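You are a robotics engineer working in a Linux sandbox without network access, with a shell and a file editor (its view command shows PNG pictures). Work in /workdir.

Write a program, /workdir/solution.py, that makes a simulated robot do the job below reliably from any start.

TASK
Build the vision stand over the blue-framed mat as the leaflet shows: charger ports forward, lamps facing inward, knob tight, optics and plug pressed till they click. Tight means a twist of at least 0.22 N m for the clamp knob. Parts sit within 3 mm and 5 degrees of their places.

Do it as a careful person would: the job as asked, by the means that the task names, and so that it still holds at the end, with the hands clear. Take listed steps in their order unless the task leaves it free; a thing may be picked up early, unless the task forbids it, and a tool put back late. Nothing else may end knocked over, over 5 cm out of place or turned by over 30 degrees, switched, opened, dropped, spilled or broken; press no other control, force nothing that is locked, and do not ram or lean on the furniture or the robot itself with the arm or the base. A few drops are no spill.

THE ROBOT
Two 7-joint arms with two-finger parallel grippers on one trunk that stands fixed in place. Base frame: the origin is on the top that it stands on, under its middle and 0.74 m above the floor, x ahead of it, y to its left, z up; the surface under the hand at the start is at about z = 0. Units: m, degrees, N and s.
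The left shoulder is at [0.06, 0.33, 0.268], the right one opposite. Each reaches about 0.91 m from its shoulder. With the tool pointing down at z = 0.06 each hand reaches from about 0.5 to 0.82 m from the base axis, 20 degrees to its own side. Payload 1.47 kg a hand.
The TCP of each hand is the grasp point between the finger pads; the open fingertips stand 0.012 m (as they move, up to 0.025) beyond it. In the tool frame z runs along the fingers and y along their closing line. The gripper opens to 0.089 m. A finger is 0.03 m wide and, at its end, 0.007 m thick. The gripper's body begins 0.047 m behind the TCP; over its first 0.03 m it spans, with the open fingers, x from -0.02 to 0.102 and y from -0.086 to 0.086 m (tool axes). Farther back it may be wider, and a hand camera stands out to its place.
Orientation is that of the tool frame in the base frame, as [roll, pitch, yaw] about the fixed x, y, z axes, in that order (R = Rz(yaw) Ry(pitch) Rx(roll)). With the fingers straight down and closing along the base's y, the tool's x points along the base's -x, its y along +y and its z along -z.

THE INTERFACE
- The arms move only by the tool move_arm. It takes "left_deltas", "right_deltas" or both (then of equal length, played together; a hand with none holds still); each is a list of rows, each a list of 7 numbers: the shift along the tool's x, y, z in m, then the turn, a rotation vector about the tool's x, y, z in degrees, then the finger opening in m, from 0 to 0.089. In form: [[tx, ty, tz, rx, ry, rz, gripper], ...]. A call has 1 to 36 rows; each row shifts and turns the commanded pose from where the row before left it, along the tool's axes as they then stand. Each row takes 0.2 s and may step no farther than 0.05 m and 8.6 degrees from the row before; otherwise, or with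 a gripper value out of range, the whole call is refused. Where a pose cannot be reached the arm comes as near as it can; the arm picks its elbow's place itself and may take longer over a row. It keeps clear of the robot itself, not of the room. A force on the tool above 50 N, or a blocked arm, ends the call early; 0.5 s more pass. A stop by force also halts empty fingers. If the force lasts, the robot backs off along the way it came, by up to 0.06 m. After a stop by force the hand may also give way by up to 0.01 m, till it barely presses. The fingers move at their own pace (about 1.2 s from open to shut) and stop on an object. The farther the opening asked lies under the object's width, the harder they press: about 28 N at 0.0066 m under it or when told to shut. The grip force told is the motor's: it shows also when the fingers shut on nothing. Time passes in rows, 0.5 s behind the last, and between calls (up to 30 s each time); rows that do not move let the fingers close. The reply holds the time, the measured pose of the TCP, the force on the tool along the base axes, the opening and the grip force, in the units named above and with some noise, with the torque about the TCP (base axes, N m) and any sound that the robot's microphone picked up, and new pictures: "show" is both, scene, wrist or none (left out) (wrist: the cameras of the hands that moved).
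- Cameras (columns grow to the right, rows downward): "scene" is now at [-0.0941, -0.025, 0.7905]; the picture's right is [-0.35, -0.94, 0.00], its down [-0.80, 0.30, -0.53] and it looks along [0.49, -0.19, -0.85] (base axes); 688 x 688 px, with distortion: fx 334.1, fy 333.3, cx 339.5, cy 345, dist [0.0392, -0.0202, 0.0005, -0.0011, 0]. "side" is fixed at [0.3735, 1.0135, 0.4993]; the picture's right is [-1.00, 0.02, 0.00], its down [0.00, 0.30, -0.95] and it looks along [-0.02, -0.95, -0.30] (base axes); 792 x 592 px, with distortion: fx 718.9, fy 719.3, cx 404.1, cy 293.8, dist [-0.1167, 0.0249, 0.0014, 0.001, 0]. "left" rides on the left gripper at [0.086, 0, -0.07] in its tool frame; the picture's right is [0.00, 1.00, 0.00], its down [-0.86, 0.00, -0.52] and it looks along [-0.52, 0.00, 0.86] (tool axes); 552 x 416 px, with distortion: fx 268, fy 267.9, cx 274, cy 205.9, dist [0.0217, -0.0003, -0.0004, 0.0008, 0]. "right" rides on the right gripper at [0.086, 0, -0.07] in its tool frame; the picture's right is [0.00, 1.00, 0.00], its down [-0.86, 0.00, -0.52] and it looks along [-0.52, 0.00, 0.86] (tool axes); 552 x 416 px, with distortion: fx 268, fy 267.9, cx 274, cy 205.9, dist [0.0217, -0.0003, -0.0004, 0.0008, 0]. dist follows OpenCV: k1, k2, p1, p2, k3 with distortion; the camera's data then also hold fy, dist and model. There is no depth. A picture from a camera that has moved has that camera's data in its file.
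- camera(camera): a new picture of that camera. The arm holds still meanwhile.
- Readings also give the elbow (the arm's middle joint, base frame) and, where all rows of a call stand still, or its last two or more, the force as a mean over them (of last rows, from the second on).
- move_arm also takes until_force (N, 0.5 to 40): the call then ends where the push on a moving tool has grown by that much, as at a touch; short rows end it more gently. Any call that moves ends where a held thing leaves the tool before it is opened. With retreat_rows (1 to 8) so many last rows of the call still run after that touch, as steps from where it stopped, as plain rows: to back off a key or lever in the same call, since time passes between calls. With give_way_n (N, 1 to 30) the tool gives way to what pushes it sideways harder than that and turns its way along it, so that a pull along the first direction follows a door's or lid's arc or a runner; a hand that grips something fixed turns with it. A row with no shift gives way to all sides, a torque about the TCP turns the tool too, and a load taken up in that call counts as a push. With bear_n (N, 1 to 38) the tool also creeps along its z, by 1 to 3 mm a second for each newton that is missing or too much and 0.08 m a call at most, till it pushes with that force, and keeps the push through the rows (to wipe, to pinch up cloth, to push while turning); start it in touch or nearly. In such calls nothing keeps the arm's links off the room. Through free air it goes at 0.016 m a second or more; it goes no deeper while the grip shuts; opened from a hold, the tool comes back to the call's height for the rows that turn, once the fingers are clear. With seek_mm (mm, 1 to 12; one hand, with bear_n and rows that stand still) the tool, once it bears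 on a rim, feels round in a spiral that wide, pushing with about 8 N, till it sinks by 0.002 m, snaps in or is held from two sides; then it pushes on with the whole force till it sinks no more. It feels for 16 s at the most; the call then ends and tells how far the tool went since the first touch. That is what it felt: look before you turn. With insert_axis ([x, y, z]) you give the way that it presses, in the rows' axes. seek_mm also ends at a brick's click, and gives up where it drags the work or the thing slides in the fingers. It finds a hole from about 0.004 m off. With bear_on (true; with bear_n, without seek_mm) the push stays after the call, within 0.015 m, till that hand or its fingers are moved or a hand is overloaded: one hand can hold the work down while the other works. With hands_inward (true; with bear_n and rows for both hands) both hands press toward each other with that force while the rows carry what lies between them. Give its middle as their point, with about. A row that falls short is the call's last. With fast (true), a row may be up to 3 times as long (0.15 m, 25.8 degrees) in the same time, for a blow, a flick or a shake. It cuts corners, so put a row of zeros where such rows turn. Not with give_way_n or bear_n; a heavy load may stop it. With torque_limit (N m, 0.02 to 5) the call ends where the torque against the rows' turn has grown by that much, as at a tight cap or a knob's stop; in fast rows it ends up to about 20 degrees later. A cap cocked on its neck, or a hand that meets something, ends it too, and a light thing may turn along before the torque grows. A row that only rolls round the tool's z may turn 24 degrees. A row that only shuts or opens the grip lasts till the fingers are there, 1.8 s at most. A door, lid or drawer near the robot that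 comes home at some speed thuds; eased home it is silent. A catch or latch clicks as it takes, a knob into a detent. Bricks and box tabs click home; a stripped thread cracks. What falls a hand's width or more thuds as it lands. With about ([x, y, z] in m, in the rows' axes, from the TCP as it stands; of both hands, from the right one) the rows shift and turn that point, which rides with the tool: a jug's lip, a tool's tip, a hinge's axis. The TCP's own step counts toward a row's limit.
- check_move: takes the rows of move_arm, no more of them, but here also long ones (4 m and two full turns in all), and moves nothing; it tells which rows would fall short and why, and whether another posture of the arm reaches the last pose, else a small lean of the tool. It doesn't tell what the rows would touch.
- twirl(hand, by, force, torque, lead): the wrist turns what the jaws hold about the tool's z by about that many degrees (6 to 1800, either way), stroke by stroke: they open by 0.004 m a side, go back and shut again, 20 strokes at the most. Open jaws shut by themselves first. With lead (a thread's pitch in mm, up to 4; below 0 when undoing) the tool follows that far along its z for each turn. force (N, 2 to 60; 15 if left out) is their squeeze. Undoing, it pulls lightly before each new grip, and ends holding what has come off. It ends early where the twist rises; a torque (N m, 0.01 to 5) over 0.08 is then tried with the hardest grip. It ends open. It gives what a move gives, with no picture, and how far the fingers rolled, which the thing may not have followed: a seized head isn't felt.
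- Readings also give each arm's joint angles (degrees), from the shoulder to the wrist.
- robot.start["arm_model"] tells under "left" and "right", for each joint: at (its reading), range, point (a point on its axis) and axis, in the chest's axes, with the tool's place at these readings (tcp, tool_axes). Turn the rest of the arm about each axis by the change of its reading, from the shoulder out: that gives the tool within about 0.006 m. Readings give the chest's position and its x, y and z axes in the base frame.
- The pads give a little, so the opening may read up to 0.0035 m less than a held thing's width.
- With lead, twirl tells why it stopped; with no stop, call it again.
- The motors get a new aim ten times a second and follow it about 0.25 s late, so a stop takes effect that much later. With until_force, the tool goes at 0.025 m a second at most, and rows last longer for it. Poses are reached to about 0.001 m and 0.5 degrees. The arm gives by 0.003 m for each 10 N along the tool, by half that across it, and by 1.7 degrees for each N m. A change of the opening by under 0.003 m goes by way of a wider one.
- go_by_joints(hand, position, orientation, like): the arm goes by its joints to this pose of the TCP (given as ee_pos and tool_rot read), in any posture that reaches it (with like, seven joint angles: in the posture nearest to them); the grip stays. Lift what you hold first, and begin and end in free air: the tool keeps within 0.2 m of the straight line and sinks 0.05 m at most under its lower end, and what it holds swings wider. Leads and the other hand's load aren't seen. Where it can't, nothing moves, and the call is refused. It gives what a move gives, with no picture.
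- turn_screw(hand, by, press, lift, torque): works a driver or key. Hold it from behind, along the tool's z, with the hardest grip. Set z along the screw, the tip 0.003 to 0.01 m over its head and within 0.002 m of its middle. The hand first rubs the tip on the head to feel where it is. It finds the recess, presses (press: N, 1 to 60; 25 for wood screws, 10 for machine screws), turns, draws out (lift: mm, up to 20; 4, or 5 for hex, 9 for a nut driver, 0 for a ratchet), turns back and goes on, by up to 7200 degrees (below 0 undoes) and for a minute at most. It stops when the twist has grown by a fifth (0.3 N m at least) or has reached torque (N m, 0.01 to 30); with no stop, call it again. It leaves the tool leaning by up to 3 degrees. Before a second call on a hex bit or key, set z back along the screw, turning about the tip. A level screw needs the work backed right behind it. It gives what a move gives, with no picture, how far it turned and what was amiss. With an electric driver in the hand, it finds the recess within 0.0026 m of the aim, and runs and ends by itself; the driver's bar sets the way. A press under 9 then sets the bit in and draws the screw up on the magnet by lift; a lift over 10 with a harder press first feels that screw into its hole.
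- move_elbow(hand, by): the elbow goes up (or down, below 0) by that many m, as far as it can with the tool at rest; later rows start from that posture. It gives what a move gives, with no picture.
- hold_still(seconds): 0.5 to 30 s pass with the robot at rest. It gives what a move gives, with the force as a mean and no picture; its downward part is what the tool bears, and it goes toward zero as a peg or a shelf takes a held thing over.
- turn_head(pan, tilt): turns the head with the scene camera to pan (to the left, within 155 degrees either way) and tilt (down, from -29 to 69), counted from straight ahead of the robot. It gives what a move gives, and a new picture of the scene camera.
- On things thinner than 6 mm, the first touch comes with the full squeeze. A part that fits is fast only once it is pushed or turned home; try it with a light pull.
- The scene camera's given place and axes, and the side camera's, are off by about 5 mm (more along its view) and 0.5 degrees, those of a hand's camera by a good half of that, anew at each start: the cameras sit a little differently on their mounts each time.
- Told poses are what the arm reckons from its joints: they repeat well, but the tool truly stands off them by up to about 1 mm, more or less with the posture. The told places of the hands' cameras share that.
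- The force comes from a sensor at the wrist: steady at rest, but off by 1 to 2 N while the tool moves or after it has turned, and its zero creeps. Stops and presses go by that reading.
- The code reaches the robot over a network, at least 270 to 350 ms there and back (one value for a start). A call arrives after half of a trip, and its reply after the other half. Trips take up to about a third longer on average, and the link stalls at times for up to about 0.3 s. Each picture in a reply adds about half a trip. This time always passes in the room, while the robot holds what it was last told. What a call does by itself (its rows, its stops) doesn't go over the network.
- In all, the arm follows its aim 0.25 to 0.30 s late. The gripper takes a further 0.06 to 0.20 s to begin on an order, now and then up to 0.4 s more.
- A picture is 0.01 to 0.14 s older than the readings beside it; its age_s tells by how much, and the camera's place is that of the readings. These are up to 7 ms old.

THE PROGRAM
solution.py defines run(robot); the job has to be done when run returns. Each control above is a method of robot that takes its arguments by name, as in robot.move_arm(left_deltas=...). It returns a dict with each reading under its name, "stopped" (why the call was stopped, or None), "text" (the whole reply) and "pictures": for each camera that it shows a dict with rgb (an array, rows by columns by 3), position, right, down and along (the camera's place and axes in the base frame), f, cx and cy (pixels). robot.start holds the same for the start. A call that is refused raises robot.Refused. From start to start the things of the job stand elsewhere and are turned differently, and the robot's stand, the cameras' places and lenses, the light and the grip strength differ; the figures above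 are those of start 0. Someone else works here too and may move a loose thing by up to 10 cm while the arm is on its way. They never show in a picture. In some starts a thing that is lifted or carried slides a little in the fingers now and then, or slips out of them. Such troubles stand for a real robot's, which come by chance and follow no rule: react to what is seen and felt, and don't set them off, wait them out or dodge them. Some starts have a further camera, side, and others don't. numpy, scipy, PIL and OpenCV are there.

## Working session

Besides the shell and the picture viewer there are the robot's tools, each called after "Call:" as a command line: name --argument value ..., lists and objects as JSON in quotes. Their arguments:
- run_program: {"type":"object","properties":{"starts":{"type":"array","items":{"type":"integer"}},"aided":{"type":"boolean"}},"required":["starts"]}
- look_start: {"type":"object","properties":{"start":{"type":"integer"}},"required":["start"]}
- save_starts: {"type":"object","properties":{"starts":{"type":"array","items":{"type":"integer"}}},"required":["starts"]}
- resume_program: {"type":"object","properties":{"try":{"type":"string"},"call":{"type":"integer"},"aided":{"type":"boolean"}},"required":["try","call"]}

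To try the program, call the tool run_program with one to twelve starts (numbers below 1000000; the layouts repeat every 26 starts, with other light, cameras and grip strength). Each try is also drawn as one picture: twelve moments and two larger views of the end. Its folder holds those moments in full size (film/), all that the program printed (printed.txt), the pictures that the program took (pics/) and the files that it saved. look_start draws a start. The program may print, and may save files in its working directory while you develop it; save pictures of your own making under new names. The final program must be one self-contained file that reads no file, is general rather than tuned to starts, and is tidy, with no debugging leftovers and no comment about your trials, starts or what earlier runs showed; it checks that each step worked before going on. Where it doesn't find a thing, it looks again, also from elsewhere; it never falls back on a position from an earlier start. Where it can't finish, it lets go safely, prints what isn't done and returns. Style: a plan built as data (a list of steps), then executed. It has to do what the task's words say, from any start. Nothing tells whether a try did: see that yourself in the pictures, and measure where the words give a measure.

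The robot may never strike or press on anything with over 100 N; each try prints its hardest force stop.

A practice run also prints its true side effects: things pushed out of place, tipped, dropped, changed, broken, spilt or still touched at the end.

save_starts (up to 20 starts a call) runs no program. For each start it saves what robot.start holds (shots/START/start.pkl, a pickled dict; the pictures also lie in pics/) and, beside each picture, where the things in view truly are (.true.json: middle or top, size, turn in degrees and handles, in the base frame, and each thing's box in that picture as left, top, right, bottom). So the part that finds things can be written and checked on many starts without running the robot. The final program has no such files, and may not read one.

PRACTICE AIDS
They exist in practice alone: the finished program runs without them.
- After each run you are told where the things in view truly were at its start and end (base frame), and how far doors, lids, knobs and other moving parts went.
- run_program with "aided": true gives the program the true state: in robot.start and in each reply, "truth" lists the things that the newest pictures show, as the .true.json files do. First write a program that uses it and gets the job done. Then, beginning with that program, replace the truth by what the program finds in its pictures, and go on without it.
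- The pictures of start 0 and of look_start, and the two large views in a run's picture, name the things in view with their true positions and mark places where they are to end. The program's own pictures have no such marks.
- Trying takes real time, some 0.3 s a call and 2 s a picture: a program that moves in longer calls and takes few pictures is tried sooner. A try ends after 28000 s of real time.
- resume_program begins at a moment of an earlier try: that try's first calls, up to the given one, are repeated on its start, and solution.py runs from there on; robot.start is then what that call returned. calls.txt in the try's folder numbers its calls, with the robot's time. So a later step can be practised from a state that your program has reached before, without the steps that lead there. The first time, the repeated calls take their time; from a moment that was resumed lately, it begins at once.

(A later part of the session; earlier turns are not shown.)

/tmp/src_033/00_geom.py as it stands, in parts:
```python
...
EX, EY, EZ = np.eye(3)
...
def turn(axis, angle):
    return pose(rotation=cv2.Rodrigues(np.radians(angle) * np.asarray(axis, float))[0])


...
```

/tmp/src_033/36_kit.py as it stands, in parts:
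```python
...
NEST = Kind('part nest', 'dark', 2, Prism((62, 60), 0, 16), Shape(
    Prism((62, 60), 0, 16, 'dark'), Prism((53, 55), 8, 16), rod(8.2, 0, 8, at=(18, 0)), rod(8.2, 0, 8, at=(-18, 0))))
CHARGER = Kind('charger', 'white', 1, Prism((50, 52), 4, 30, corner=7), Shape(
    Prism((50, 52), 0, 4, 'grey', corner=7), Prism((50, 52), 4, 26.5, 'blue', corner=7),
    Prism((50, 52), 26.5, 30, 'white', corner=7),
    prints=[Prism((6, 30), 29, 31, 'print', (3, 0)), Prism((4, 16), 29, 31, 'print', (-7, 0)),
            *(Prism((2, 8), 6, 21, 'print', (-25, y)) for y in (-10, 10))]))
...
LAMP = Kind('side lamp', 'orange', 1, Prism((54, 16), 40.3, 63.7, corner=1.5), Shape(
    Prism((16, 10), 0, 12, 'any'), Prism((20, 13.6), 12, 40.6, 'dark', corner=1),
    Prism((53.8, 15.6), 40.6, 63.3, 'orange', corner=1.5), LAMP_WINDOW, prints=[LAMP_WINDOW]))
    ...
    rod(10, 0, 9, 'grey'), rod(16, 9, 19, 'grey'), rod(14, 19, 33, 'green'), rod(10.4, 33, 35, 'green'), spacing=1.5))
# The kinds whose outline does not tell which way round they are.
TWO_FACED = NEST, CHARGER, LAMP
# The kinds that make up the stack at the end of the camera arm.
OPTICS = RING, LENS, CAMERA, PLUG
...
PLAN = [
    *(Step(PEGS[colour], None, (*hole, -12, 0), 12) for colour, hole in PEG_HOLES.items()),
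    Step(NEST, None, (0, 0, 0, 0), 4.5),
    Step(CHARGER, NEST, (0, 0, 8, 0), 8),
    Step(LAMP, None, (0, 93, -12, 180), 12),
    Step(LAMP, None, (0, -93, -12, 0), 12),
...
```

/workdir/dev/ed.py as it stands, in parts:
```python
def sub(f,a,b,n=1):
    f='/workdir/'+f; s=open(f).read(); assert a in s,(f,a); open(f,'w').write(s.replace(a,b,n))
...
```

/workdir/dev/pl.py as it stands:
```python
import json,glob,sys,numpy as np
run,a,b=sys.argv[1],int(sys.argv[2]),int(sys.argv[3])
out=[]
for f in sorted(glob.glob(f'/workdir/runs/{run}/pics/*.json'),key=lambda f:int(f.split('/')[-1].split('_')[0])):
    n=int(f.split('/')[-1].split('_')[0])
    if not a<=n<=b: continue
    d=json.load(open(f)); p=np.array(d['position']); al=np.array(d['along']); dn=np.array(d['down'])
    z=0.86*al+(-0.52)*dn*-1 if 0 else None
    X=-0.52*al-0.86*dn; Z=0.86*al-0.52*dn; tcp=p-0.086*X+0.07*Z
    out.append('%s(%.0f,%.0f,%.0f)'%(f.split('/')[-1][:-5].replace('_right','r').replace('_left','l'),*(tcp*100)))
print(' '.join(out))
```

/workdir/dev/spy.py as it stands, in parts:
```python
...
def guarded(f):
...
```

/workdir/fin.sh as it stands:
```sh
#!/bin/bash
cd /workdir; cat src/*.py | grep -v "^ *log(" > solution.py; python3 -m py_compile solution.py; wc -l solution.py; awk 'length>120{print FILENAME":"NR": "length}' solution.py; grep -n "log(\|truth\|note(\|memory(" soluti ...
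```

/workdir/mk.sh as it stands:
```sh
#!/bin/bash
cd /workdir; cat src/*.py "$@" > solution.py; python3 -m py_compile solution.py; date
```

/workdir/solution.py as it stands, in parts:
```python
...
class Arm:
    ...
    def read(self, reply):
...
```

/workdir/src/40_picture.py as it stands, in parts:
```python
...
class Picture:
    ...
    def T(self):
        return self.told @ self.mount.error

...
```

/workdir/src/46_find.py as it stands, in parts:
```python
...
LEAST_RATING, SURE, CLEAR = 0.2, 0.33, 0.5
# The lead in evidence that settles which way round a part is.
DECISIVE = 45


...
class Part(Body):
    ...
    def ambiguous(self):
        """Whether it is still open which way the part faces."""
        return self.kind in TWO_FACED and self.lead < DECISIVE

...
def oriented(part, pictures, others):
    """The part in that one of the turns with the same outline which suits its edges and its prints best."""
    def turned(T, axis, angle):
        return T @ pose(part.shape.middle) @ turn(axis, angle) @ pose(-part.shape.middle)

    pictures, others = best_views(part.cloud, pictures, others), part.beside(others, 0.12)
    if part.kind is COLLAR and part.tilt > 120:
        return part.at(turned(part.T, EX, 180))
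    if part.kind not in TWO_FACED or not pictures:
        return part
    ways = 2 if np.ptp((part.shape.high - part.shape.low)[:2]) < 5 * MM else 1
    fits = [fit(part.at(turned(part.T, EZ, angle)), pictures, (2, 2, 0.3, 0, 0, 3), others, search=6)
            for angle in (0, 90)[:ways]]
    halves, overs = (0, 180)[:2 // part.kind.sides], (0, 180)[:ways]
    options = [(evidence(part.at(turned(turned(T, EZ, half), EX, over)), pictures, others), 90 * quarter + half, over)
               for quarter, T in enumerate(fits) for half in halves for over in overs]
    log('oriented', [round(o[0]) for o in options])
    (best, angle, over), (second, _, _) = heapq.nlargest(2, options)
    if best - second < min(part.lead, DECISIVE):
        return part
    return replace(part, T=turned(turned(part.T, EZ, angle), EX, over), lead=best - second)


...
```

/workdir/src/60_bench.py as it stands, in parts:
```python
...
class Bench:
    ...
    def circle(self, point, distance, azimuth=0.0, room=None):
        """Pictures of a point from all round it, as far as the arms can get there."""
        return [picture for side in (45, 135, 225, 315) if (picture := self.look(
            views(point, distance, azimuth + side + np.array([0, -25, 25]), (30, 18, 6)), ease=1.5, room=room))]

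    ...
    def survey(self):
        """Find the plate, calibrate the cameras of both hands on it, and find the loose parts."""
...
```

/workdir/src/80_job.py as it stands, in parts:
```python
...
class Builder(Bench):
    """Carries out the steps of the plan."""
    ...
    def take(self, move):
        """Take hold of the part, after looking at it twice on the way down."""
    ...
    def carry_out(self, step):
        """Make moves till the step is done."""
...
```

```bash
cd /workdir && cat > /tmp/case.py <<'E'
_oriented=oriented; _wrong={CHARGER,LAMP}
def oriented(part,pictures,others):
    if part.kind not in _wrong: return _oriented(part,pictures,others)
    p=_oriented(replace(part,lead=0),pictures,others); return replace(p,T=p.T@turn(EZ,180),lead=5)
_bi=Builder.build_in
def _build_in(self,move): _wrong.discard(move.take.kind); _bi(self,move)
Builder.build_in=_build_in
def _run(robot):
    B=Builder(robot); B.survey()
    for step in PLAN[4:7]: B.carry_out(step)
    B.circle(B.plate.middle,0.35)
run=guarded(_run)
E
./mk.sh dev/spy.py /tmp/case.py
```

```text
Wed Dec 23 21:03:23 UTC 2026
```

Call:
run_program --starts '[8]' --aided true

```text
start 8: the program ran to its end; ended at 711 s after 281 calls; force stops 0; side effects: none; picture: runs/039_start8/film.png
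truly, at the start (base frame, m): corner peg middle [0.158, -0.003, 0.015], turned 84.0 degrees; corner peg middle [0.171, 0.189, 0.015], turned -147.0 degrees; corner peg middle [0.066, 0.068, 0.015], turned -115.0 degrees; corner peg middle [0.107, 0.029, 0.015], turned 164.0 degrees; side lamp middle [0.124, -0.053, 0.032], turned 96.0 degrees; side lamp middle [0.148, -0.23, 0.032], turned -3.0 degrees; part nest middle [0.477, -0.335, 0.008], turned 88.0 degrees; demo charger middle [0.166, -0.309, 0.015], turned -80.0 degrees; column middle [0.562, -0.344, 0.085], turned 176.0 degrees; camera arm middle [0.358, -0.232, 0.01], turned -94.0 degrees; clamp collar middle [0.307, 0.215, 0.005], turned -103.0 degrees; clamp knob middle [0.23, 0.201, 0.011], turned 16.0 degrees; ring light middle [0.296, -0.35, 0.014], turned -49.0 degrees; lens middle [0.371, -0.348, 0.021], turned 1.0 degrees; camera middle [0.081, -0.239, 0.019], turned -93.0 degrees; radio plug middle [0.118, 0.137, 0.018], turned 14.0 degrees
truly, at the end (base frame, m): corner peg middle [0.158, -0.003, 0.015], turned 84.0 degrees; corner peg middle [0.171, 0.189, 0.015], turned -147.0 degrees; corner peg middle [0.066, 0.068, 0.015], turned -115.0 degrees; corner peg middle [0.107, 0.029, 0.015], turned 164.0 degrees; side lamp middle [0.285, 0.038, 0.036], turned -90.0 degrees; side lamp middle [0.148, -0.23, 0.032], turned -3.0 degrees; part nest middle [0.285, -0.055, 0.024], turned 91.0 degrees; demo charger middle [0.285, -0.055, 0.039], turned -89.0 degrees; column middle [0.562, -0.344, 0.085], turned 176.0 degrees; camera arm middle [0.358, -0.232, 0.01], turned -94.0 degrees; clamp collar middle [0.307, 0.215, 0.005], turned -103.0 degrees; clamp knob middle [0.23, 0.201, 0.011],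 turned 16.0 degrees; ring light middle [0.296, -0.35, 0.014], turned -49.0 degrees; lens middle [0.371, -0.348, 0.021], turned 1.0 degrees; camera middle [0.081, -0.239, 0.019], turned -93.0 degrees; radio plug middle [0.118, 0.137, 0.018], turned 14.0 degrees
While handling the charger: the charger lies otherwise than it seemed to.
638 516 cpu 112 MB 480 21:14:38
```

```bash
cd /workdir && grep "^STEP\|^study\|^oriented\|^TROUBLE" runs/039_start8/log.txt | cut -c1-130; ./fin.sh; python3 /tmp/unused.py; cp solution.py /tmp/final_v2.py
```

```text
oriented [146, 115, 212, 139]
study part nest 4 [np.float64(0.58)] [ 0.   89.09] 0 [ 475.67 -334.92    8.19] ('TRUE', [0.477, -0.335, 0.008], 88.0, 0, [0.0, 0.0
STEP part nest 2.6 right 0 Grasp 0 0 [-7.5  0.   2. ] Seat -0.0 0 0 MB337
oriented [280, 190, 197, 142]
oriented [357, 237, 203, 117]
oriented [202, 129, 175, 105, 179, 103, 198, 93]
study charger 3 [np.float64(0.44), np.float64(0.47)] [ 0.   89.32] 0 [ 167.3  -310.7    15.25] ('TRUE', [0.166, -0.309, 0.015], -8
STEP charger 4.6 left 0 Grasp -30 270 [ 0.  0. -4.] Seat 0.0 0 0 MB356
oriented [269, 152, 285, 172, 304, 127, 248, 124]
TROUBLE the charger lies otherwise than it seemed to
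STEP charger 5.1 left 0 Grasp -30 0 [-7.5  0.  -6. ] Seat 0.0 0 0 MB357
oriented [325, 157, 393, 160, 331, 184, 344, 204]
oriented [345, 210, 427, 217, 322, 211, 357, 241]
oriented [600, 311, 495, 312, 363, 238, 381, 237]
study charger 4 [np.float64(0.5), np.float64(0.56)] [  0.   179.84] 0 [285.88 -55.71  38.39] ('TRUE', [0.285, -0.055, 0.039], 91.0
STEP charger 0.3 left 0 Grasp 0 90 [0. 0. 0.] Seat 0.0 0 0 MB361
oriented [727, 369, 597, 370, 471, 290, 478, 283]
oriented [730, 371, 599, 372, 472, 269, 482, 265]
oriented [244, 64]
study side lamp 4 [np.float64(0.7)] [  0.   179.56] 0 [124.25 -53.68  31.61] ('TRUE', [0.124, -0.053, 0.032], 96.0, 0, [0.0, 0.064
STEP side lamp 1.1 left 0 Grasp 0 90 [ 0.  0. 10.] Seat 0.0 0 0 MB389
oriented [85, 278]
oriented [118, 347]
oriented [228, 55]
study side lamp 4 [np.float64(0.54), np.float64(0.76)] [  0.   179.77] 0 [285.86  37.84  33.25] ('TRUE', [0.285, 0.038, 0.036], 90
STEP side lamp 1.1 left 0 Grasp 0 0 [ 0.  0. 10.] Seat 0.0 0 0 MB423
oriented [258, 79]
oriented [258, 117]
2600 solution.py
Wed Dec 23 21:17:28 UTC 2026
unused ['_', 'run']
undefined ['trouble']
```

```bash
cd /workdir && python3 - <<'E'
exec(open('dev/ed.py').read())
sub('src/46_find.py','''# The lead in evidence that settles which way round a part is.
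DECISIVE = 45
''','')
sub('src/46_find.py',"return self.kind in TWO_FACED and self.lead < DECISIVE","return self.lead < TWO_FACED.get(self.kind, 0)")
sub('src/46_find.py',"min(part.lead, DECISIVE)","min(part.lead, TWO_FACED[part.kind])")
sub('src/36_kit.py','''# The kinds whose outline does not tell which way round they are.
TWO_FACED = NEST, CHARGER, LAMP
''','''# The kinds whose outline does not tell which way round they are, with the lead in evidence that settles it.
TWO_FACED = {NEST: 25, CHARGER: 85, LAMP: 60}
''')
E
grep -n "DECISIVE\|TWO_FACED" src/*.py; ./fin.sh; python3 /tmp/unused.py; cp solution.py /tmp/final_v2.py
```

```text
src/36_kit.py:64:TWO_FACED = {NEST: 25, CHARGER: 85, LAMP: 60}
src/46_find.py:33:        return not self.studied and (self.rating < CLEAR or self.tilt > 1 or self.kind in TWO_FACED)
src/46_find.py:38:        return self.lead < TWO_FACED.get(self.kind, 0)
src/46_find.py:140:    if part.kind not in TWO_FACED or not pictures:
src/46_find.py:150:    if best - second < min(part.lead, TWO_FACED[part.kind]):
2598 solution.py
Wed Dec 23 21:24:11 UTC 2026
unused ['_', 'run']
undefined ['trouble']
```

Call:
run_program --starts '[161,165,181,158,166]'

```text
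start 161: the program ran to its end; ended at 2346 s after 871 calls; force stops 0; side effects: none; picture: runs/040_start161/film.png
truly, at the start (base frame, m): corner peg middle [0.226, 0.208, 0.008], turned -59.0 degrees; corner peg middle [0.258, 0.074, 0.008], turned -1.0 degrees; corner peg middle [0.166, -0.083, 0.015], turned 18.0 degrees; corner peg middle [0.171, 0.073, 0.015], turned 99.0 degrees; side lamp middle [0.303, 0.218, 0.015], turned -2.0 degrees; side lamp middle [0.225, -0.155, 0.032], turned 96.0 degrees; part nest middle [0.187, -0.284, 0.008], turned 87.0 degrees; demo charger middle [0.134, -0.192, 0.015], turned -111.0 degrees; column middle [0.363, -0.297, 0.085], turned 63.0 degrees; camera arm middle [0.434, -0.22, 0.01], turned -85.0 degrees; clamp collar middle [0.543, 0.274, 0.005], turned 177.0 degrees; clamp knob middle [0.462, 0.206, 0.011], turned -27.0 degrees; ring light middle [0.591, -0.344, 0.014], turned 151.0 degrees; lens middle [0.3, -0.215, 0.021], turned 165.0 degrees; camera middle [0.122, -0.017, 0.019], turned 118.0 degrees; radio plug middle [0.277, 0.214, 0.008], turned -7.0 degrees
truly, at the end (base frame, m): corner peg middle [0.273, 0.007, 0.019], turned 79.0 degrees; corner peg middle [0.273, -0.117, 0.019], turned 86.0 degrees; corner peg middle [0.397, 0.007, 0.019], turned 39.0 degrees; corner peg middle [0.397, -0.117, 0.019], turned -64.0 degrees; side lamp middle [0.335, -0.148, 0.036], turned 90.0 degrees; side lamp middle [0.335, 0.038, 0.036], turned -89.0 degrees; part nest middle [0.335, -0.055, 0.024], turned -90.0 degrees; demo charger middle [0.335, -0.054, 0.039], turned -90.0 degrees; column middle [0.447, -0.055, 0.101], turned -90.0 degrees; camera arm middle [0.384, -0.055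, 0.155], turned -90.0 degrees; clamp collar middle [0.447, -0.054, 0.17], turned 161.0 degrees; clamp knob middle [0.447, -0.055, 0.186], turned -164.0 degrees; ring light middle [0.334, -0.055, 0.154], turned 154.0 degrees; lens middle [0.334, -0.055, 0.167], turned -64.0 degrees; camera middle [0.333, -0.055, 0.201], turned 88.0 degrees; radio plug middle [0.334, -0.055, 0.229], turned -177.0 degrees
While handling the black peg: the black peg is not where it was.
While handling the side lamp: the fingers did not get round the side lamp.
While handling the side lamp: the fingers did not get round the side lamp.
The vision stand is built.

start 165: the program ran to its end; ended at 2125 s after 746 calls; force stops 0; side effects: none; picture: runs/040_start165/film.png
truly, at the start (base frame, m): corner peg middle [0.421, 0.202, 0.015], turned 175.0 degrees; corner peg middle [0.301, 0.216, 0.015], turned -102.0 degrees; corner peg middle [0.062, 0.045, 0.015], turned 50.0 degrees; corner peg middle [0.452, 0.075, 0.015], turned -82.0 degrees; side lamp middle [0.216, 0.211, 0.021], turned -179.0 degrees; side lamp middle [0.133, 0.022, 0.032], turned -140.0 degrees; part nest middle [0.06, -0.224, 0.008], turned 77.0 degrees; demo charger middle [0.068, -0.078, 0.015], turned -7.0 degrees; column middle [0.494, -0.33, 0.085], turned 18.0 degrees; camera arm middle [0.374, -0.221, 0.01], turned -87.0 degrees; clamp collar middle [0.508, 0.239, 0.005], turned -71.0 degrees; clamp knob middle [0.44, 0.133, 0.011], turned 67.0 degrees; ring light middle [0.328, -0.316, 0.014], turned 28.0 degrees; lens middle [0.417, -0.346, 0.021], turned 16.0 degrees; camera middle [0.212, -0.203, 0.019], turned -54.0 degrees; radio plug middle [0.226, 0.08, 0.018],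 turned -134.0 degrees
truly, at the end (base frame, m): corner peg middle [0.223, 0.007, 0.019], turned -103.0 degrees; corner peg middle [0.223, -0.117, 0.019], turned 71.0 degrees; corner peg middle [0.347, 0.007, 0.019], turned -31.0 degrees; corner peg middle [0.347, -0.117, 0.019], turned 3.0 degrees; side lamp middle [0.285, -0.148, 0.036], turned 90.0 degrees; side lamp middle [0.285, 0.038, 0.036], turned -90.0 degrees; part nest middle [0.285, -0.055, 0.024], turned -90.0 degrees; demo charger middle [0.285, -0.055, 0.039], turned -90.0 degrees; column middle [0.397, -0.055, 0.101], turned 0.0 degrees; camera arm middle [0.334, -0.054, 0.155], turned -90.0 degrees; clamp collar middle [0.397, -0.054, 0.17], turned -152.0 degrees; clamp knob middle [0.397, -0.055, 0.186], turned 136.0 degrees; ring light middle [0.284, -0.054, 0.155], turned -50.0 degrees; lens middle [0.284, -0.054, 0.167], turned -51.0 degrees; camera middle [0.284, -0.054, 0.201], turned 111.0 degrees; radio plug middle [0.283, -0.054, 0.228], turned 134.0 degrees
While handling the yellow peg: the left arm cannot reach that far.
While handling the side lamp: the right arm cannot reach that far.
While handling the side lamp: the right arm cannot reach that far.
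While handling the side lamp: the right arm cannot reach that far.
While handling the side lamp: the right arm cannot reach that far.
While handling the side lamp: the right arm cannot reach that far.
While handling the column: the right arm cannot reach that far.
The vision stand is built.

start 181: the program ran to its end; ended at 2296 s after 860 calls; force stops 0; side effects: none; picture: runs/040_start181/film.png
truly, at the start (base frame, m): corner peg middle [0.364, 0.168, 0.015], turned 88.0 degrees; corner peg middle [0.105, -0.077, 0.015], turned 115.0 degrees; corner peg middle [0.189, -0.228, 0.015], turned -48.0 degrees; corner peg middle [0.319, 0.024, 0.008], turned -172.0 degrees; side lamp middle [0.105, 0.157, 0.032], turned 146.0 degrees; side lamp middle [0.145, 0.072, 0.032], turned -168.0 degrees; part nest middle [0.179, -0.117, 0.008], turned 154.0 degrees; demo charger middle [0.278, -0.377, 0.015], turned 178.0 degrees; column middle [0.34, -0.398, 0.085], turned -1.0 degrees; camera arm middle [0.411, -0.309, 0.01], turned -88.0 degrees; clamp collar middle [0.473, 0.108, 0.005], turned -41.0 degrees; clamp knob middle [0.197, 0.013, 0.011], turned 130.0 degrees; ring light middle [0.268, -0.28, 0.014], turned 110.0 degrees; lens middle [0.506, -0.421, 0.021], turned 161.0 degrees; camera middle [0.092, -0.135, 0.019], turned 67.0 degrees; radio plug middle [0.459, 0.178, 0.018], turned 177.0 degrees
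truly, at the end (base frame, m): corner peg middle [0.273, -0.043, 0.019], turned 58.0 degrees; corner peg middle [0.273, -0.167, 0.019], turned -8.0 degrees; corner peg middle [0.397, -0.043, 0.019], turned 180.0 degrees; corner peg middle [0.397, -0.167, 0.019], turned 93.0 degrees; side lamp middle [0.335, -0.198, 0.036], turned 90.0 degrees; side lamp middle [0.335, -0.012, 0.036], turned -90.0 degrees; part nest middle [0.335, -0.105, 0.024], turned 90.0 degrees; demo charger middle [0.335, -0.105, 0.039], turned -90.0 degrees; column middle [0.447, -0.105, 0.101], turned -90.0 degrees; camera arm middle [0.384, -0.105, 0.155], turned -90.0 degrees; clamp collar middle [0.447, -0.105, 0.17], turned 137.0 degrees; clamp knob middle [0.447, -0.105, 0.186], turned -161.0 degrees; ring light middle [0.334, -0.105, 0.155], turned -142.0 degrees; lens middle [0.334, -0.105, 0.167], turned 156.0 degrees; camera middle [0.333, -0.105, 0.201], turned 24.0 degrees; radio plug middle [0.333, -0.105, 0.228], turned 39.0 degrees
While handling the black peg: the fingers missed the black peg.
While handling the column: the right arm was stopped: stopped in row 6 (right hand): the held thing left the tool; the commanded pose is now the measured one.
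The vision stand is built.

start 158: the program ran to its end; ended at 2108 s after 755 calls; force stops 0; side effects: none; picture: runs/040_start158/film.png
truly, at the start (base frame, m): corner peg middle [0.412, -0.174, 0.008], turned 168.0 degrees; corner peg middle [0.33, -0.058, 0.015], turned -147.0 degrees; corner peg middle [0.214, -0.362, 0.008], turned 87.0 degrees; corner peg middle [0.121, -0.133, 0.015], turned -63.0 degrees; side lamp middle [0.497, -0.145, 0.032], turned -27.0 degrees; side lamp middle [0.191, -0.191, 0.032], turned -79.0 degrees; part nest middle [0.076, -0.552, 0.008], turned 120.0 degrees; demo charger middle [0.222, -0.488, 0.015], turned -71.0 degrees; column middle [0.41, -0.595, 0.085], turned 91.0 degrees; camera arm middle [0.444, -0.48, 0.01], turned -90.0 degrees; clamp collar middle [0.466, -0.051, 0.005], turned -126.0 degrees; clamp knob middle [0.535, -0.018, 0.011], turned 79.0 degrees; ring light middle [0.614, -0.579, 0.014], turned 170.0 degrees; lens middle [0.316, -0.553, 0.021], turned -72.0 degrees; camera middle [0.11, -0.42, 0.019], turned 88.0 degrees; radio plug middle [0.177, -0.319, 0.018], turned 9.0 degrees
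truly, at the end (base frame, m): corner peg middle [0.273, -0.243, 0.019], turned 78.0 degrees; corner peg middle [0.273, -0.367, 0.019], turned -58.0 degrees; corner peg middle [0.397, -0.243, 0.019], turned -121.0 degrees; corner peg middle [0.397, -0.367, 0.019], turned -65.0 degrees; side lamp middle [0.335, -0.212, 0.036], turned -90.0 degrees; side lamp middle [0.335, -0.398, 0.036], turned 90.0 degrees; part nest middle [0.335, -0.305, 0.024], turned -90.0 degrees; demo charger middle [0.334, -0.306, 0.039], turned -90.0 degrees; column middle [0.447, -0.305, 0.101], turned 90.0 degrees; camera arm middle [0.384, -0.305, 0.155], turned -90.0 degrees; clamp collar middle [0.447, -0.305, 0.17], turned -117.0 degrees; clamp knob middle [0.447, -0.305, 0.186], turned 77.0 degrees; ring light middle [0.334, -0.305, 0.155], turned 82.0 degrees; lens middle [0.334, -0.305, 0.167], turned -167.0 degrees; camera middle [0.334, -0.305, 0.201], turned -149.0 degrees; radio plug middle [0.333, -0.305, 0.229], turned 81.0 degrees
While handling the green peg: the right arm was stopped: stopped in row 2 (right hand): the held thing left the tool; the commanded pose is now the measured one.
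While handling the column: the right arm was stopped: stopped (right hand): the held thing left the tool; the commanded pose is now the measured one.
The vision stand is built.

start 166: the program ran to its end; ended at 1636 s after 628 calls; force stops 0; side effects: none; picture: runs/040_start166/film.png
truly, at the start (base frame, m): corner peg middle [0.155, -0.006, 0.015], turned -28.0 degrees; corner peg middle [0.34, 0.164, 0.015], turned 83.0 degrees; corner peg middle [0.493, 0.125, 0.015], turned 49.0 degrees; corner peg middle [0.156, -0.052, 0.015], turned -145.0 degrees; side lamp middle [0.411, 0.165, 0.032], turned -105.0 degrees; side lamp middle [0.513, -0.057, 0.032], turned -5.0 degrees; part nest middle [0.247, -0.288, 0.008], turned -163.0 degrees; demo charger middle [0.277, -0.37, 0.015], turned 1.0 degrees; column middle [0.21, -0.401, 0.085], turned -134.0 degrees; camera arm middle [0.571, -0.389, 0.01], turned 105.0 degrees; clamp collar middle [0.489, 0.168, 0.005], turned -11.0 degrees; clamp knob middle [0.483, 0.04, 0.011], turned -91.0 degrees; ring light middle [0.194, -0.168, 0.014], turned -82.0 degrees; lens middle [0.422, -0.305, 0.021], turned 15.0 degrees; camera middle [0.116, -0.14, 0.019], turned 101.0 degrees; radio plug middle [0.116, 0.128, 0.018], turned 82.0 degrees
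truly, at the end (base frame, m): corner peg middle [0.273, -0.043, 0.019], turned 15.0 degrees; corner peg middle [0.273, -0.167, 0.019], turned -129.0 degrees; corner peg middle [0.397, -0.043, 0.019], turned -4.0 degrees; corner peg middle [0.397, -0.167, 0.019], turned -61.0 degrees; side lamp middle [0.335, -0.198, 0.036], turned 90.0 degrees; side lamp middle [0.335, -0.012, 0.036], turned -90.0 degrees; part nest middle [0.335, -0.105, 0.024], turned -90.0 degrees; demo charger middle [0.336, -0.105, 0.039], turned -90.0 degrees; column middle [0.447, -0.105, 0.101], turned 0.0 degrees; camera arm middle [0.384, -0.105, 0.155], turned -90.0 degrees; clamp collar middle [0.447, -0.106, 0.17], turned 82.0 degrees; clamp knob middle [0.447, -0.105, 0.186], turned -70.0 degrees; ring light middle [0.334, -0.105, 0.155], turned -91.0 degrees; lens middle [0.334, -0.105, 0.167], turned 61.0 degrees; camera middle [0.333, -0.105, 0.201], turned 145.0 degrees; radio plug middle [0.333, -0.105, 0.228], turned 145.0 degrees
While handling the lens: the right arm was stopped: stopped in row 6 (right hand): the held thing left the tool; the commanded pose is now the measured one.
The vision stand is built.
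```

Call:
run_program --starts '[183,186,188,195,200]'

```text
start 183: the program ran to its end; ended at 1866 s after 679 calls; force stops 0; side effects: none; picture: runs/041_start183/film.png
truly, at the start (base frame, m): corner peg middle [0.165, -0.06, 0.015], turned -1.0 degrees; corner peg middle [0.225, 0.207, 0.015], turned -110.0 degrees; corner peg middle [0.335, 0.077, 0.015], turned 151.0 degrees; corner peg middle [0.399, -0.18, 0.008], turned 24.0 degrees; side lamp middle [0.292, 0.199, 0.032], turned 157.0 degrees; side lamp middle [0.298, 0.109, 0.036], turned -90.0 degrees; part nest middle [0.098, 0.02, 0.008], turned 172.0 degrees; demo charger middle [0.065, -0.217, 0.015], turned -63.0 degrees; column middle [0.204, -0.212, 0.085], turned -108.0 degrees; camera arm middle [0.394, -0.23, 0.01], turned -90.0 degrees; clamp collar middle [0.444, 0.15, 0.005], turned -129.0 degrees; clamp knob middle [0.354, 0.208, 0.011], turned 3.0 degrees; ring light middle [0.095, -0.106, 0.014], turned 138.0 degrees; lens middle [0.301, -0.32, 0.021], turned -29.0 degrees; camera middle [0.191, -0.305, 0.019], turned -142.0 degrees; radio plug middle [0.104, 0.193, 0.018], turned -41.0 degrees
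truly, at the end (base frame, m): corner peg middle [0.223, 0.007, 0.019], turned 38.0 degrees; corner peg middle [0.223, -0.117, 0.019], turned 44.0 degrees; corner peg middle [0.347, 0.007, 0.019], turned -36.0 degrees; corner peg middle [0.347, -0.117, 0.019], turned 71.0 degrees; side lamp middle [0.285, -0.148, 0.036], turned 90.0 degrees; side lamp middle [0.285, 0.038, 0.036], turned -90.0 degrees; part nest middle [0.285, -0.055, 0.024], turned 90.0 degrees; demo charger middle [0.284, -0.055, 0.039], turned -90.0 degrees; column middle [0.397, -0.055, 0.101], turned -90.0 degrees; camera arm middle [0.334, -0.055, 0.155], turned -91.0 degrees; clamp collar middle [0.397, -0.055, 0.17], turned 30.0 degrees; clamp knob middle [0.397, -0.055, 0.186], turned 135.0 degrees; ring light middle [0.284, -0.054, 0.155], turned -60.0 degrees; lens middle [0.284, -0.054, 0.167], turned 21.0 degrees; camera middle [0.283, -0.054, 0.201], turned 171.0 degrees; radio plug middle [0.283, -0.054, 0.228], turned 45.0 degrees
The vision stand is built.

start 186: the program ran to its end; ended at 1804 s after 675 calls; force stops 1, the hardest at 55 N; side effects: none; picture: runs/041_start186/film.png
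truly, at the start (base frame, m): corner peg middle [0.213, -0.196, 0.015], turned 137.0 degrees; corner peg middle [0.219, 0.067, 0.008], turned -178.0 degrees; corner peg middle [0.47, 0.034, 0.015], turned -61.0 degrees; corner peg middle [0.427, 0.047, 0.015], turned -142.0 degrees; side lamp middle [0.135, -0.109, 0.032], turned -158.0 degrees; side lamp middle [0.495, -0.05, 0.032], turned 19.0 degrees; part nest middle [0.204, -0.38, 0.008], turned -124.0 degrees; demo charger middle [0.057, -0.463, 0.015], turned 124.0 degrees; column middle [0.319, -0.403, 0.085], turned -26.0 degrees; camera arm middle [0.432, -0.445, 0.01], turned -16.0 degrees; clamp collar middle [0.499, -0.245, 0.005], turned 12.0 degrees; clamp knob middle [0.265, 0.057, 0.011], turned -158.0 degrees; ring light middle [0.185, -0.255, 0.014], turned -177.0 degrees; lens middle [0.613, -0.481, 0.021], turned 122.0 degrees; camera middle [0.212, -0.116, 0.019], turned 76.0 degrees; radio plug middle [0.193, 0.139, 0.018], turned -5.0 degrees
truly, at the end (base frame, m): corner peg middle [0.273, -0.143, 0.019], turned -116.0 degrees; corner peg middle [0.273, -0.267, 0.019], turned 125.0 degrees; corner peg middle [0.397, -0.143, 0.019], turned -11.0 degrees; corner peg middle [0.397, -0.267, 0.019], turned 153.0 degrees; side lamp middle [0.335, -0.298, 0.036], turned 91.0 degrees; side lamp middle [0.335, -0.112, 0.036], turned -91.0 degrees; part nest middle [0.335, -0.205, 0.024], turned -90.0 degrees; demo charger middle [0.336, -0.205, 0.039], turned -90.0 degrees; column middle [0.447, -0.205, 0.101], turned -90.0 degrees; camera arm middle [0.384, -0.205, 0.155], turned -90.0 degrees; clamp collar middle [0.447, -0.205, 0.17], turned -115.0 degrees; clamp knob middle [0.447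, -0.205, 0.186], turned 127.0 degrees; ring light middle [0.334, -0.205, 0.155], turned 34.0 degrees; lens middle [0.334, -0.205, 0.167], turned 101.0 degrees; camera middle [0.333, -0.205, 0.201], turned -73.0 degrees; radio plug middle [0.333, -0.205, 0.228], turned -146.0 degrees
While handling the part nest: the right arm was stopped: stopped in row 6 (right hand): the held thing left the tool; the commanded pose is now the measured one.
While handling the part nest: the left arm was stopped: stopped in row 14 (left hand): the force on the tool passed its limit at 55 N (the readings are from after the stop); the commanded pose is now the measured one.
The vision stand is built.

start 188: the program ran to its end; ended at 1983 s after 724 calls; force stops 0; side effects: none; picture: runs/041_start188/film.png
truly, at the start (base frame, m): corner peg middle [0.509, -0.046, 0.015], turned 84.0 degrees; corner peg middle [0.401, -0.028, 0.008], turned 179.0 degrees; corner peg middle [0.196, -0.27, 0.015], turned -127.0 degrees; corner peg middle [0.078, 0.076, 0.015], turned 40.0 degrees; side lamp middle [0.45, -0.035, 0.032], turned -108.0 degrees; side lamp middle [0.141, -0.26, 0.032], turned 18.0 degrees; part nest middle [0.156, -0.136, 0.008], turned -60.0 degrees; demo charger middle [0.128, -0.425, 0.015], turned 40.0 degrees; column middle [0.512, -0.431, 0.085], turned -101.0 degrees; camera arm middle [0.421, -0.317, 0.01], turned -85.0 degrees; clamp collar middle [0.486, 0.019, 0.005], turned -66.0 degrees; clamp knob middle [0.191, -0.047, 0.011], turned -39.0 degrees; ring light middle [0.278, -0.428, 0.014], turned -65.0 degrees; lens middle [0.256, -0.319, 0.021], turned -1.0 degrees; camera middle [0.407, -0.422, 0.019], turned 119.0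 degrees; radio plug middle [0.109, 0.0, 0.018], turned 173.0 degrees
truly, at the end (base frame, m): corner peg middle [0.273, -0.093, 0.019], turned -156.0 degrees; corner peg middle [0.273, -0.217, 0.019], turned 119.0 degrees; corner peg middle [0.397, -0.093, 0.019], turned 83.0 degrees; corner peg middle [0.397, -0.217, 0.019], turned 168.0 degrees; side lamp middle [0.335, -0.248, 0.036], turned 90.0 degrees; side lamp middle [0.335, -0.062, 0.036], turned -90.0 degrees; part nest middle [0.335, -0.155, 0.024], turned -90.0 degrees; demo charger middle [0.335, -0.155, 0.039], turned -90.0 degrees; column middle [0.447, -0.155, 0.101], turned 90.0 degrees; camera arm middle [0.384, -0.155, 0.155], turned -90.0 degrees; clamp collar middle [0.447, -0.155, 0.17], turned 119.0 degrees; clamp knob middle [0.447, -0.155, 0.186], turned 45.0 degrees; ring light middle [0.334, -0.155, 0.155], turned -19.0 degrees; lens middle [0.334, -0.155, 0.167], turned -102.0 degrees; camera middle [0.334, -0.155, 0.201], turned 115.0 degrees; radio plug middle [0.334, -0.155, 0.229], turned -165.0 degrees
The vision stand is built.

start 195: the program ran to its end; ended at 4531 s after 1399 calls; force stops 0; side effects: none; picture: runs/041_start195/film.png
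truly, at the start (base frame, m): corner peg middle [0.125, 0.06, 0.015], turned -40.0 degrees; corner peg middle [0.128, -0.06, 0.015], turned -69.0 degrees; corner peg middle [0.368, 0.118, 0.015], turned 99.0 degrees; corner peg middle [0.205, -0.202, 0.008], turned 91.0 degrees; side lamp middle [0.549, 0.082, 0.032], turned -89.0 degrees; side lamp middle [0.228, -0.108, 0.032], turned 153.0 degrees; part nest middle [0.152, -0.189, 0.008], turned -98.0 degrees; demo charger middle [0.27, -0.443, 0.015], turned -7.0 degrees; column middle [0.558, -0.435, 0.085], turned -108.0 degrees; camera arm middle [0.444, -0.33, 0.01], turned -90.0 degrees; clamp collar middle [0.497, -0.188, 0.005], turned 124.0 degrees; clamp knob middle [0.32, -0.027, 0.011], turned 52.0 degrees; ring light middle [0.212, -0.33, 0.014], turned 121.0 degrees; lens middle [0.386, -0.457, 0.021], turned -107.0 degrees; camera middle [0.321, -0.368, 0.019], turned 8.0 degrees; radio plug middle [0.171, -0.084, 0.018], turned 134.0 degrees
truly, at the end (base frame, m): corner peg middle [0.273, -0.093, 0.019], turned -114.0 degrees; corner peg middle [0.273, -0.217, 0.019], turned -155.0 degrees; corner peg middle [0.397, -0.093, 0.019], turned 117.0 degrees; corner peg middle [0.397, -0.217, 0.019], turned -124.0 degrees; side lamp middle [0.335, -0.062, 0.036], turned -90.0 degrees; side lamp middle [0.335, -0.248, 0.036], turned 92.0 degrees; part nest middle [0.335, -0.155, 0.024], turned -90.0 degrees; demo charger middle [0.334, -0.155, 0.039], turned -90.0 degrees; column middle [0.447, -0.155, 0.101], turned -90.0 degrees; camera arm middle [0.384, -0.155, 0.154], turned -90.0 degrees; clamp collar middle [0.497, -0.188, 0.005], turned 124.0 degrees; clamp knob middle [0.32, -0.027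, 0.011], turned 52.0 degrees; ring light middle [0.212, -0.33, 0.014], turned 121.0 degrees; lens middle [0.386, -0.457, 0.021], turned -107.0 degrees; camera middle [0.321, -0.368, 0.019], turned 8.0 degrees; radio plug middle [0.171, -0.084, 0.018], turned 134.0 degrees
While handling the charger: the charger is not where it was.
While handling the charger: the charger does not go into its seat.
While handling the side lamp: the left arm was stopped: stopped (left hand): the held thing left the tool; the commanded pose is now the measured one.
While handling the camera arm: the camera arm did not come up.
While looking for a way to fit the camera arm: the camera arm is not to be found.
While looking for a way to fit the camera arm: the camera arm is not to be found.
While handling the camera arm: the camera arm is not where it was.
While looking for a way to fit the camera arm: the camera arm is not to be found.
While handling the camera arm: the camera arm is not where it was.
While looking for a way to fit the camera arm: the camera arm is not to be found.
While handling the camera arm: the right arm has no clear way.
While looking for a way to fit the camera arm: the camera arm is not to be found.
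While looking for a way to fit the camera arm: the camera arm is not to be found.
While looking for a way to fit the camera arm: the camera arm is not to be found.
Stopping: the camera arm could not be fitted.
Not done: camera arm, clamp collar, clamp knob, purple pin, ring light, lens, camera, radio plug.

start 200: the program ran to its end; ended at 1693 s after 588 calls; force stops 0; side effects: none; picture: runs/041_start200/film.png
truly, at the start (base frame, m): corner peg middle [0.165, -0.225, 0.015], turned -6.0 degrees; corner peg middle [0.202, -0.244, 0.008], turned -88.0 degrees; corner peg middle [0.147, -0.097, 0.015], turned 101.0 degrees; corner peg middle [0.509, -0.218, 0.015], turned 156.0 degrees; side lamp middle [0.098, -0.211, 0.032], turned 52.0 degrees; side lamp middle [0.48, -0.467, 0.032], turned 128.0 degrees; part nest middle [0.194, -0.516, 0.008], turned -158.0 degrees; demo charger middle [0.234, -0.622, 0.015], turned -176.0 degrees; column middle [0.432, -0.524, 0.085], turned 178.0 degrees; camera arm middle [0.556, -0.553, 0.01], turned 87.0 degrees; clamp collar middle [0.15, -0.05, 0.005], turned 77.0 degrees; clamp knob middle [0.493, -0.103, 0.011], turned 49.0 degrees; ring light middle [0.318, -0.499, 0.014], turned 1.0 degrees; lens middle [0.203, -0.416, 0.021], turned 87.0 degrees; camera middle [0.073, -0.452, 0.019], turned -167.0 degrees; radio plug middle [0.51, -0.31, 0.018], turned 98.0 degrees
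truly, at the end (base frame, m): corner peg middle [0.273, -0.243, 0.019], turned 5.0 degrees; corner peg middle [0.273, -0.367, 0.019], turned 84.0 degrees; corner peg middle [0.397, -0.243, 0.019], turned -103.0 degrees; corner peg middle [0.397, -0.367, 0.019], turned -89.0 degrees; side lamp middle [0.335, -0.398, 0.036], turned 90.0 degrees; side lamp middle [0.335, -0.212, 0.036], turned -90.0 degrees; part nest middle [0.335, -0.305, 0.024], turned -89.0 degrees; demo charger middle [0.335, -0.305, 0.039], turned -89.0 degrees; column middle [0.447, -0.305, 0.101], turned -180.0 degrees; camera arm middle [0.384, -0.305, 0.155], turned -90.0 degrees; clamp collar middle [0.447, -0.306, 0.17], turned 126.0 degrees; clamp knob middle [0.447, -0.305, 0.186], turned 83.0 degrees; ring light middle [0.334, -0.305, 0.155], turned 68.0 degrees; lens middle [0.334, -0.305, 0.167], turned 60.0 degrees; camera middle [0.334, -0.305, 0.201], turned 40.0 degrees; radio plug middle [0.334, -0.305, 0.228], turned 107.0 degrees
The vision stand is built.
```

```bash
cd /workdir; python3 dev/pl.py 041_start195 430 760 | cut -c1-3000; python3 dev/pl.py 041_start186 230 370 | cut -c1-1200
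```

```text
439l(55,9,26) 441l(55,9,12) 448l(33,-6,10) 453l(34,-6,11) 457l(28,-12,21) 460l(39,-12,21) 462l(39,-1,21) 464l(28,-1,21) 466l(22,-6,23) 472r(12,-12,23) 474r(22,-22,23) 476r(28,-16,23) 480r(21,-16,24) 482r(21,-16,8) 490r(34,-27,10) 497r(34,-27,11) 502r(56,-43,23) 504r(56,-43,23) 512r(45,-16,21) 518r(45,-15,19) 522r(47,-33,12) 524r(47,-33,7) 535r(41,-16,21) 542r(41,-15,22) 546r(37,-18,28) 548r(41,-18,28) 550r(41,-13,28) 552r(37,-13,28) 560l(41,-16,24) 562l(41,-15,22) 569l(41,-16,20) 576l(41,-16,21) 580l(37,-18,28) 582l(41,-18,28) 584l(41,-13,28) 586l(37,-13,28) 589l(41,-16,24) 591l(41,-16,22) 598l(41,-16,20) 605l(41,-16,21) 609l(37,-18,28) 611l(41,-18,28) 613l(41,-13,28) 615l(37,-13,28) 618l(42,-15,25) 620l(42,-15,23) 631l(33,-21,21) 633l(44,-21,21) 635l(44,-10,21) 638l(33,-10,21) 641l(37,-18,29) 643l(41,-18,29) 645l(41,-13,29) 647l(37,-13,29) 649l(42,-19,30) 656r(49,-19,30) 663l(49,-12,30) 665l(42,-12,30) 668l(37,-18,29) 670l(41,-18,29) 672l(41,-13,29) 674l(37,-13,29) 676l(34,-13,24) 678l(14,-3,24) 682r(37,-41,24) 684r(47,9,24) 686r(29,17,24) 689r(51,-43,22) 692r(8,-15,24) 694r(17,-47,24) 698r(53,-3,24) 703l(5,15,24) 706l(59,17,22) 708l(37,-18,27) 710l(41,-18,27) 712l(41,-13,27) 714l(37,-13,27) 716l(33,-21,21) 718l(44,-21,21) 720l(44,-10,21) 724l(33,-10,21) 726l(37,-18,29) 728l(41,-18,29) 730l(41,-14,29) 732l(37,-13,29) 734l(42,-19,30) 742r(49,-19,30) 750l(49,-12,30) 752l(42,-12,30) 754l(37,-18,29) 756l(41,-18,29) 758l(41,-13,29) 760l(37,-13,29)
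230l(27,-14,8) 235l(27,-14,9) 242r(28,-37,23) 244r(20,-40,24) 246r(21,-38,24) 248r(22,-46,23) 251r(21,-38,23) 253r(21,-38,7) 262r(22,-38,23) 265r(26,-44,21) 267r(26,-33,21) 269r(22,-39,23) 271r(28,-35,23) 273r(22,-40,24) 276r(23,-38,24) 278r(26,-46,23) 283l(29,-40,23) 294r(21,-40,23) 296r(21,-40,7) 305r(33,-21,7) 312r(33,-21,8) 321r(3,-60,24) 323r(4,-49,8) 335r(35,-21,9) 340r(35,-20,11) 345r(42,-2,25) 347r(46,-13,25) 349r(57,-9,25) 352r(53,2,25) 359l(49,-5,26) 361l(49,-5,12) 369l(33,-11,10)
```

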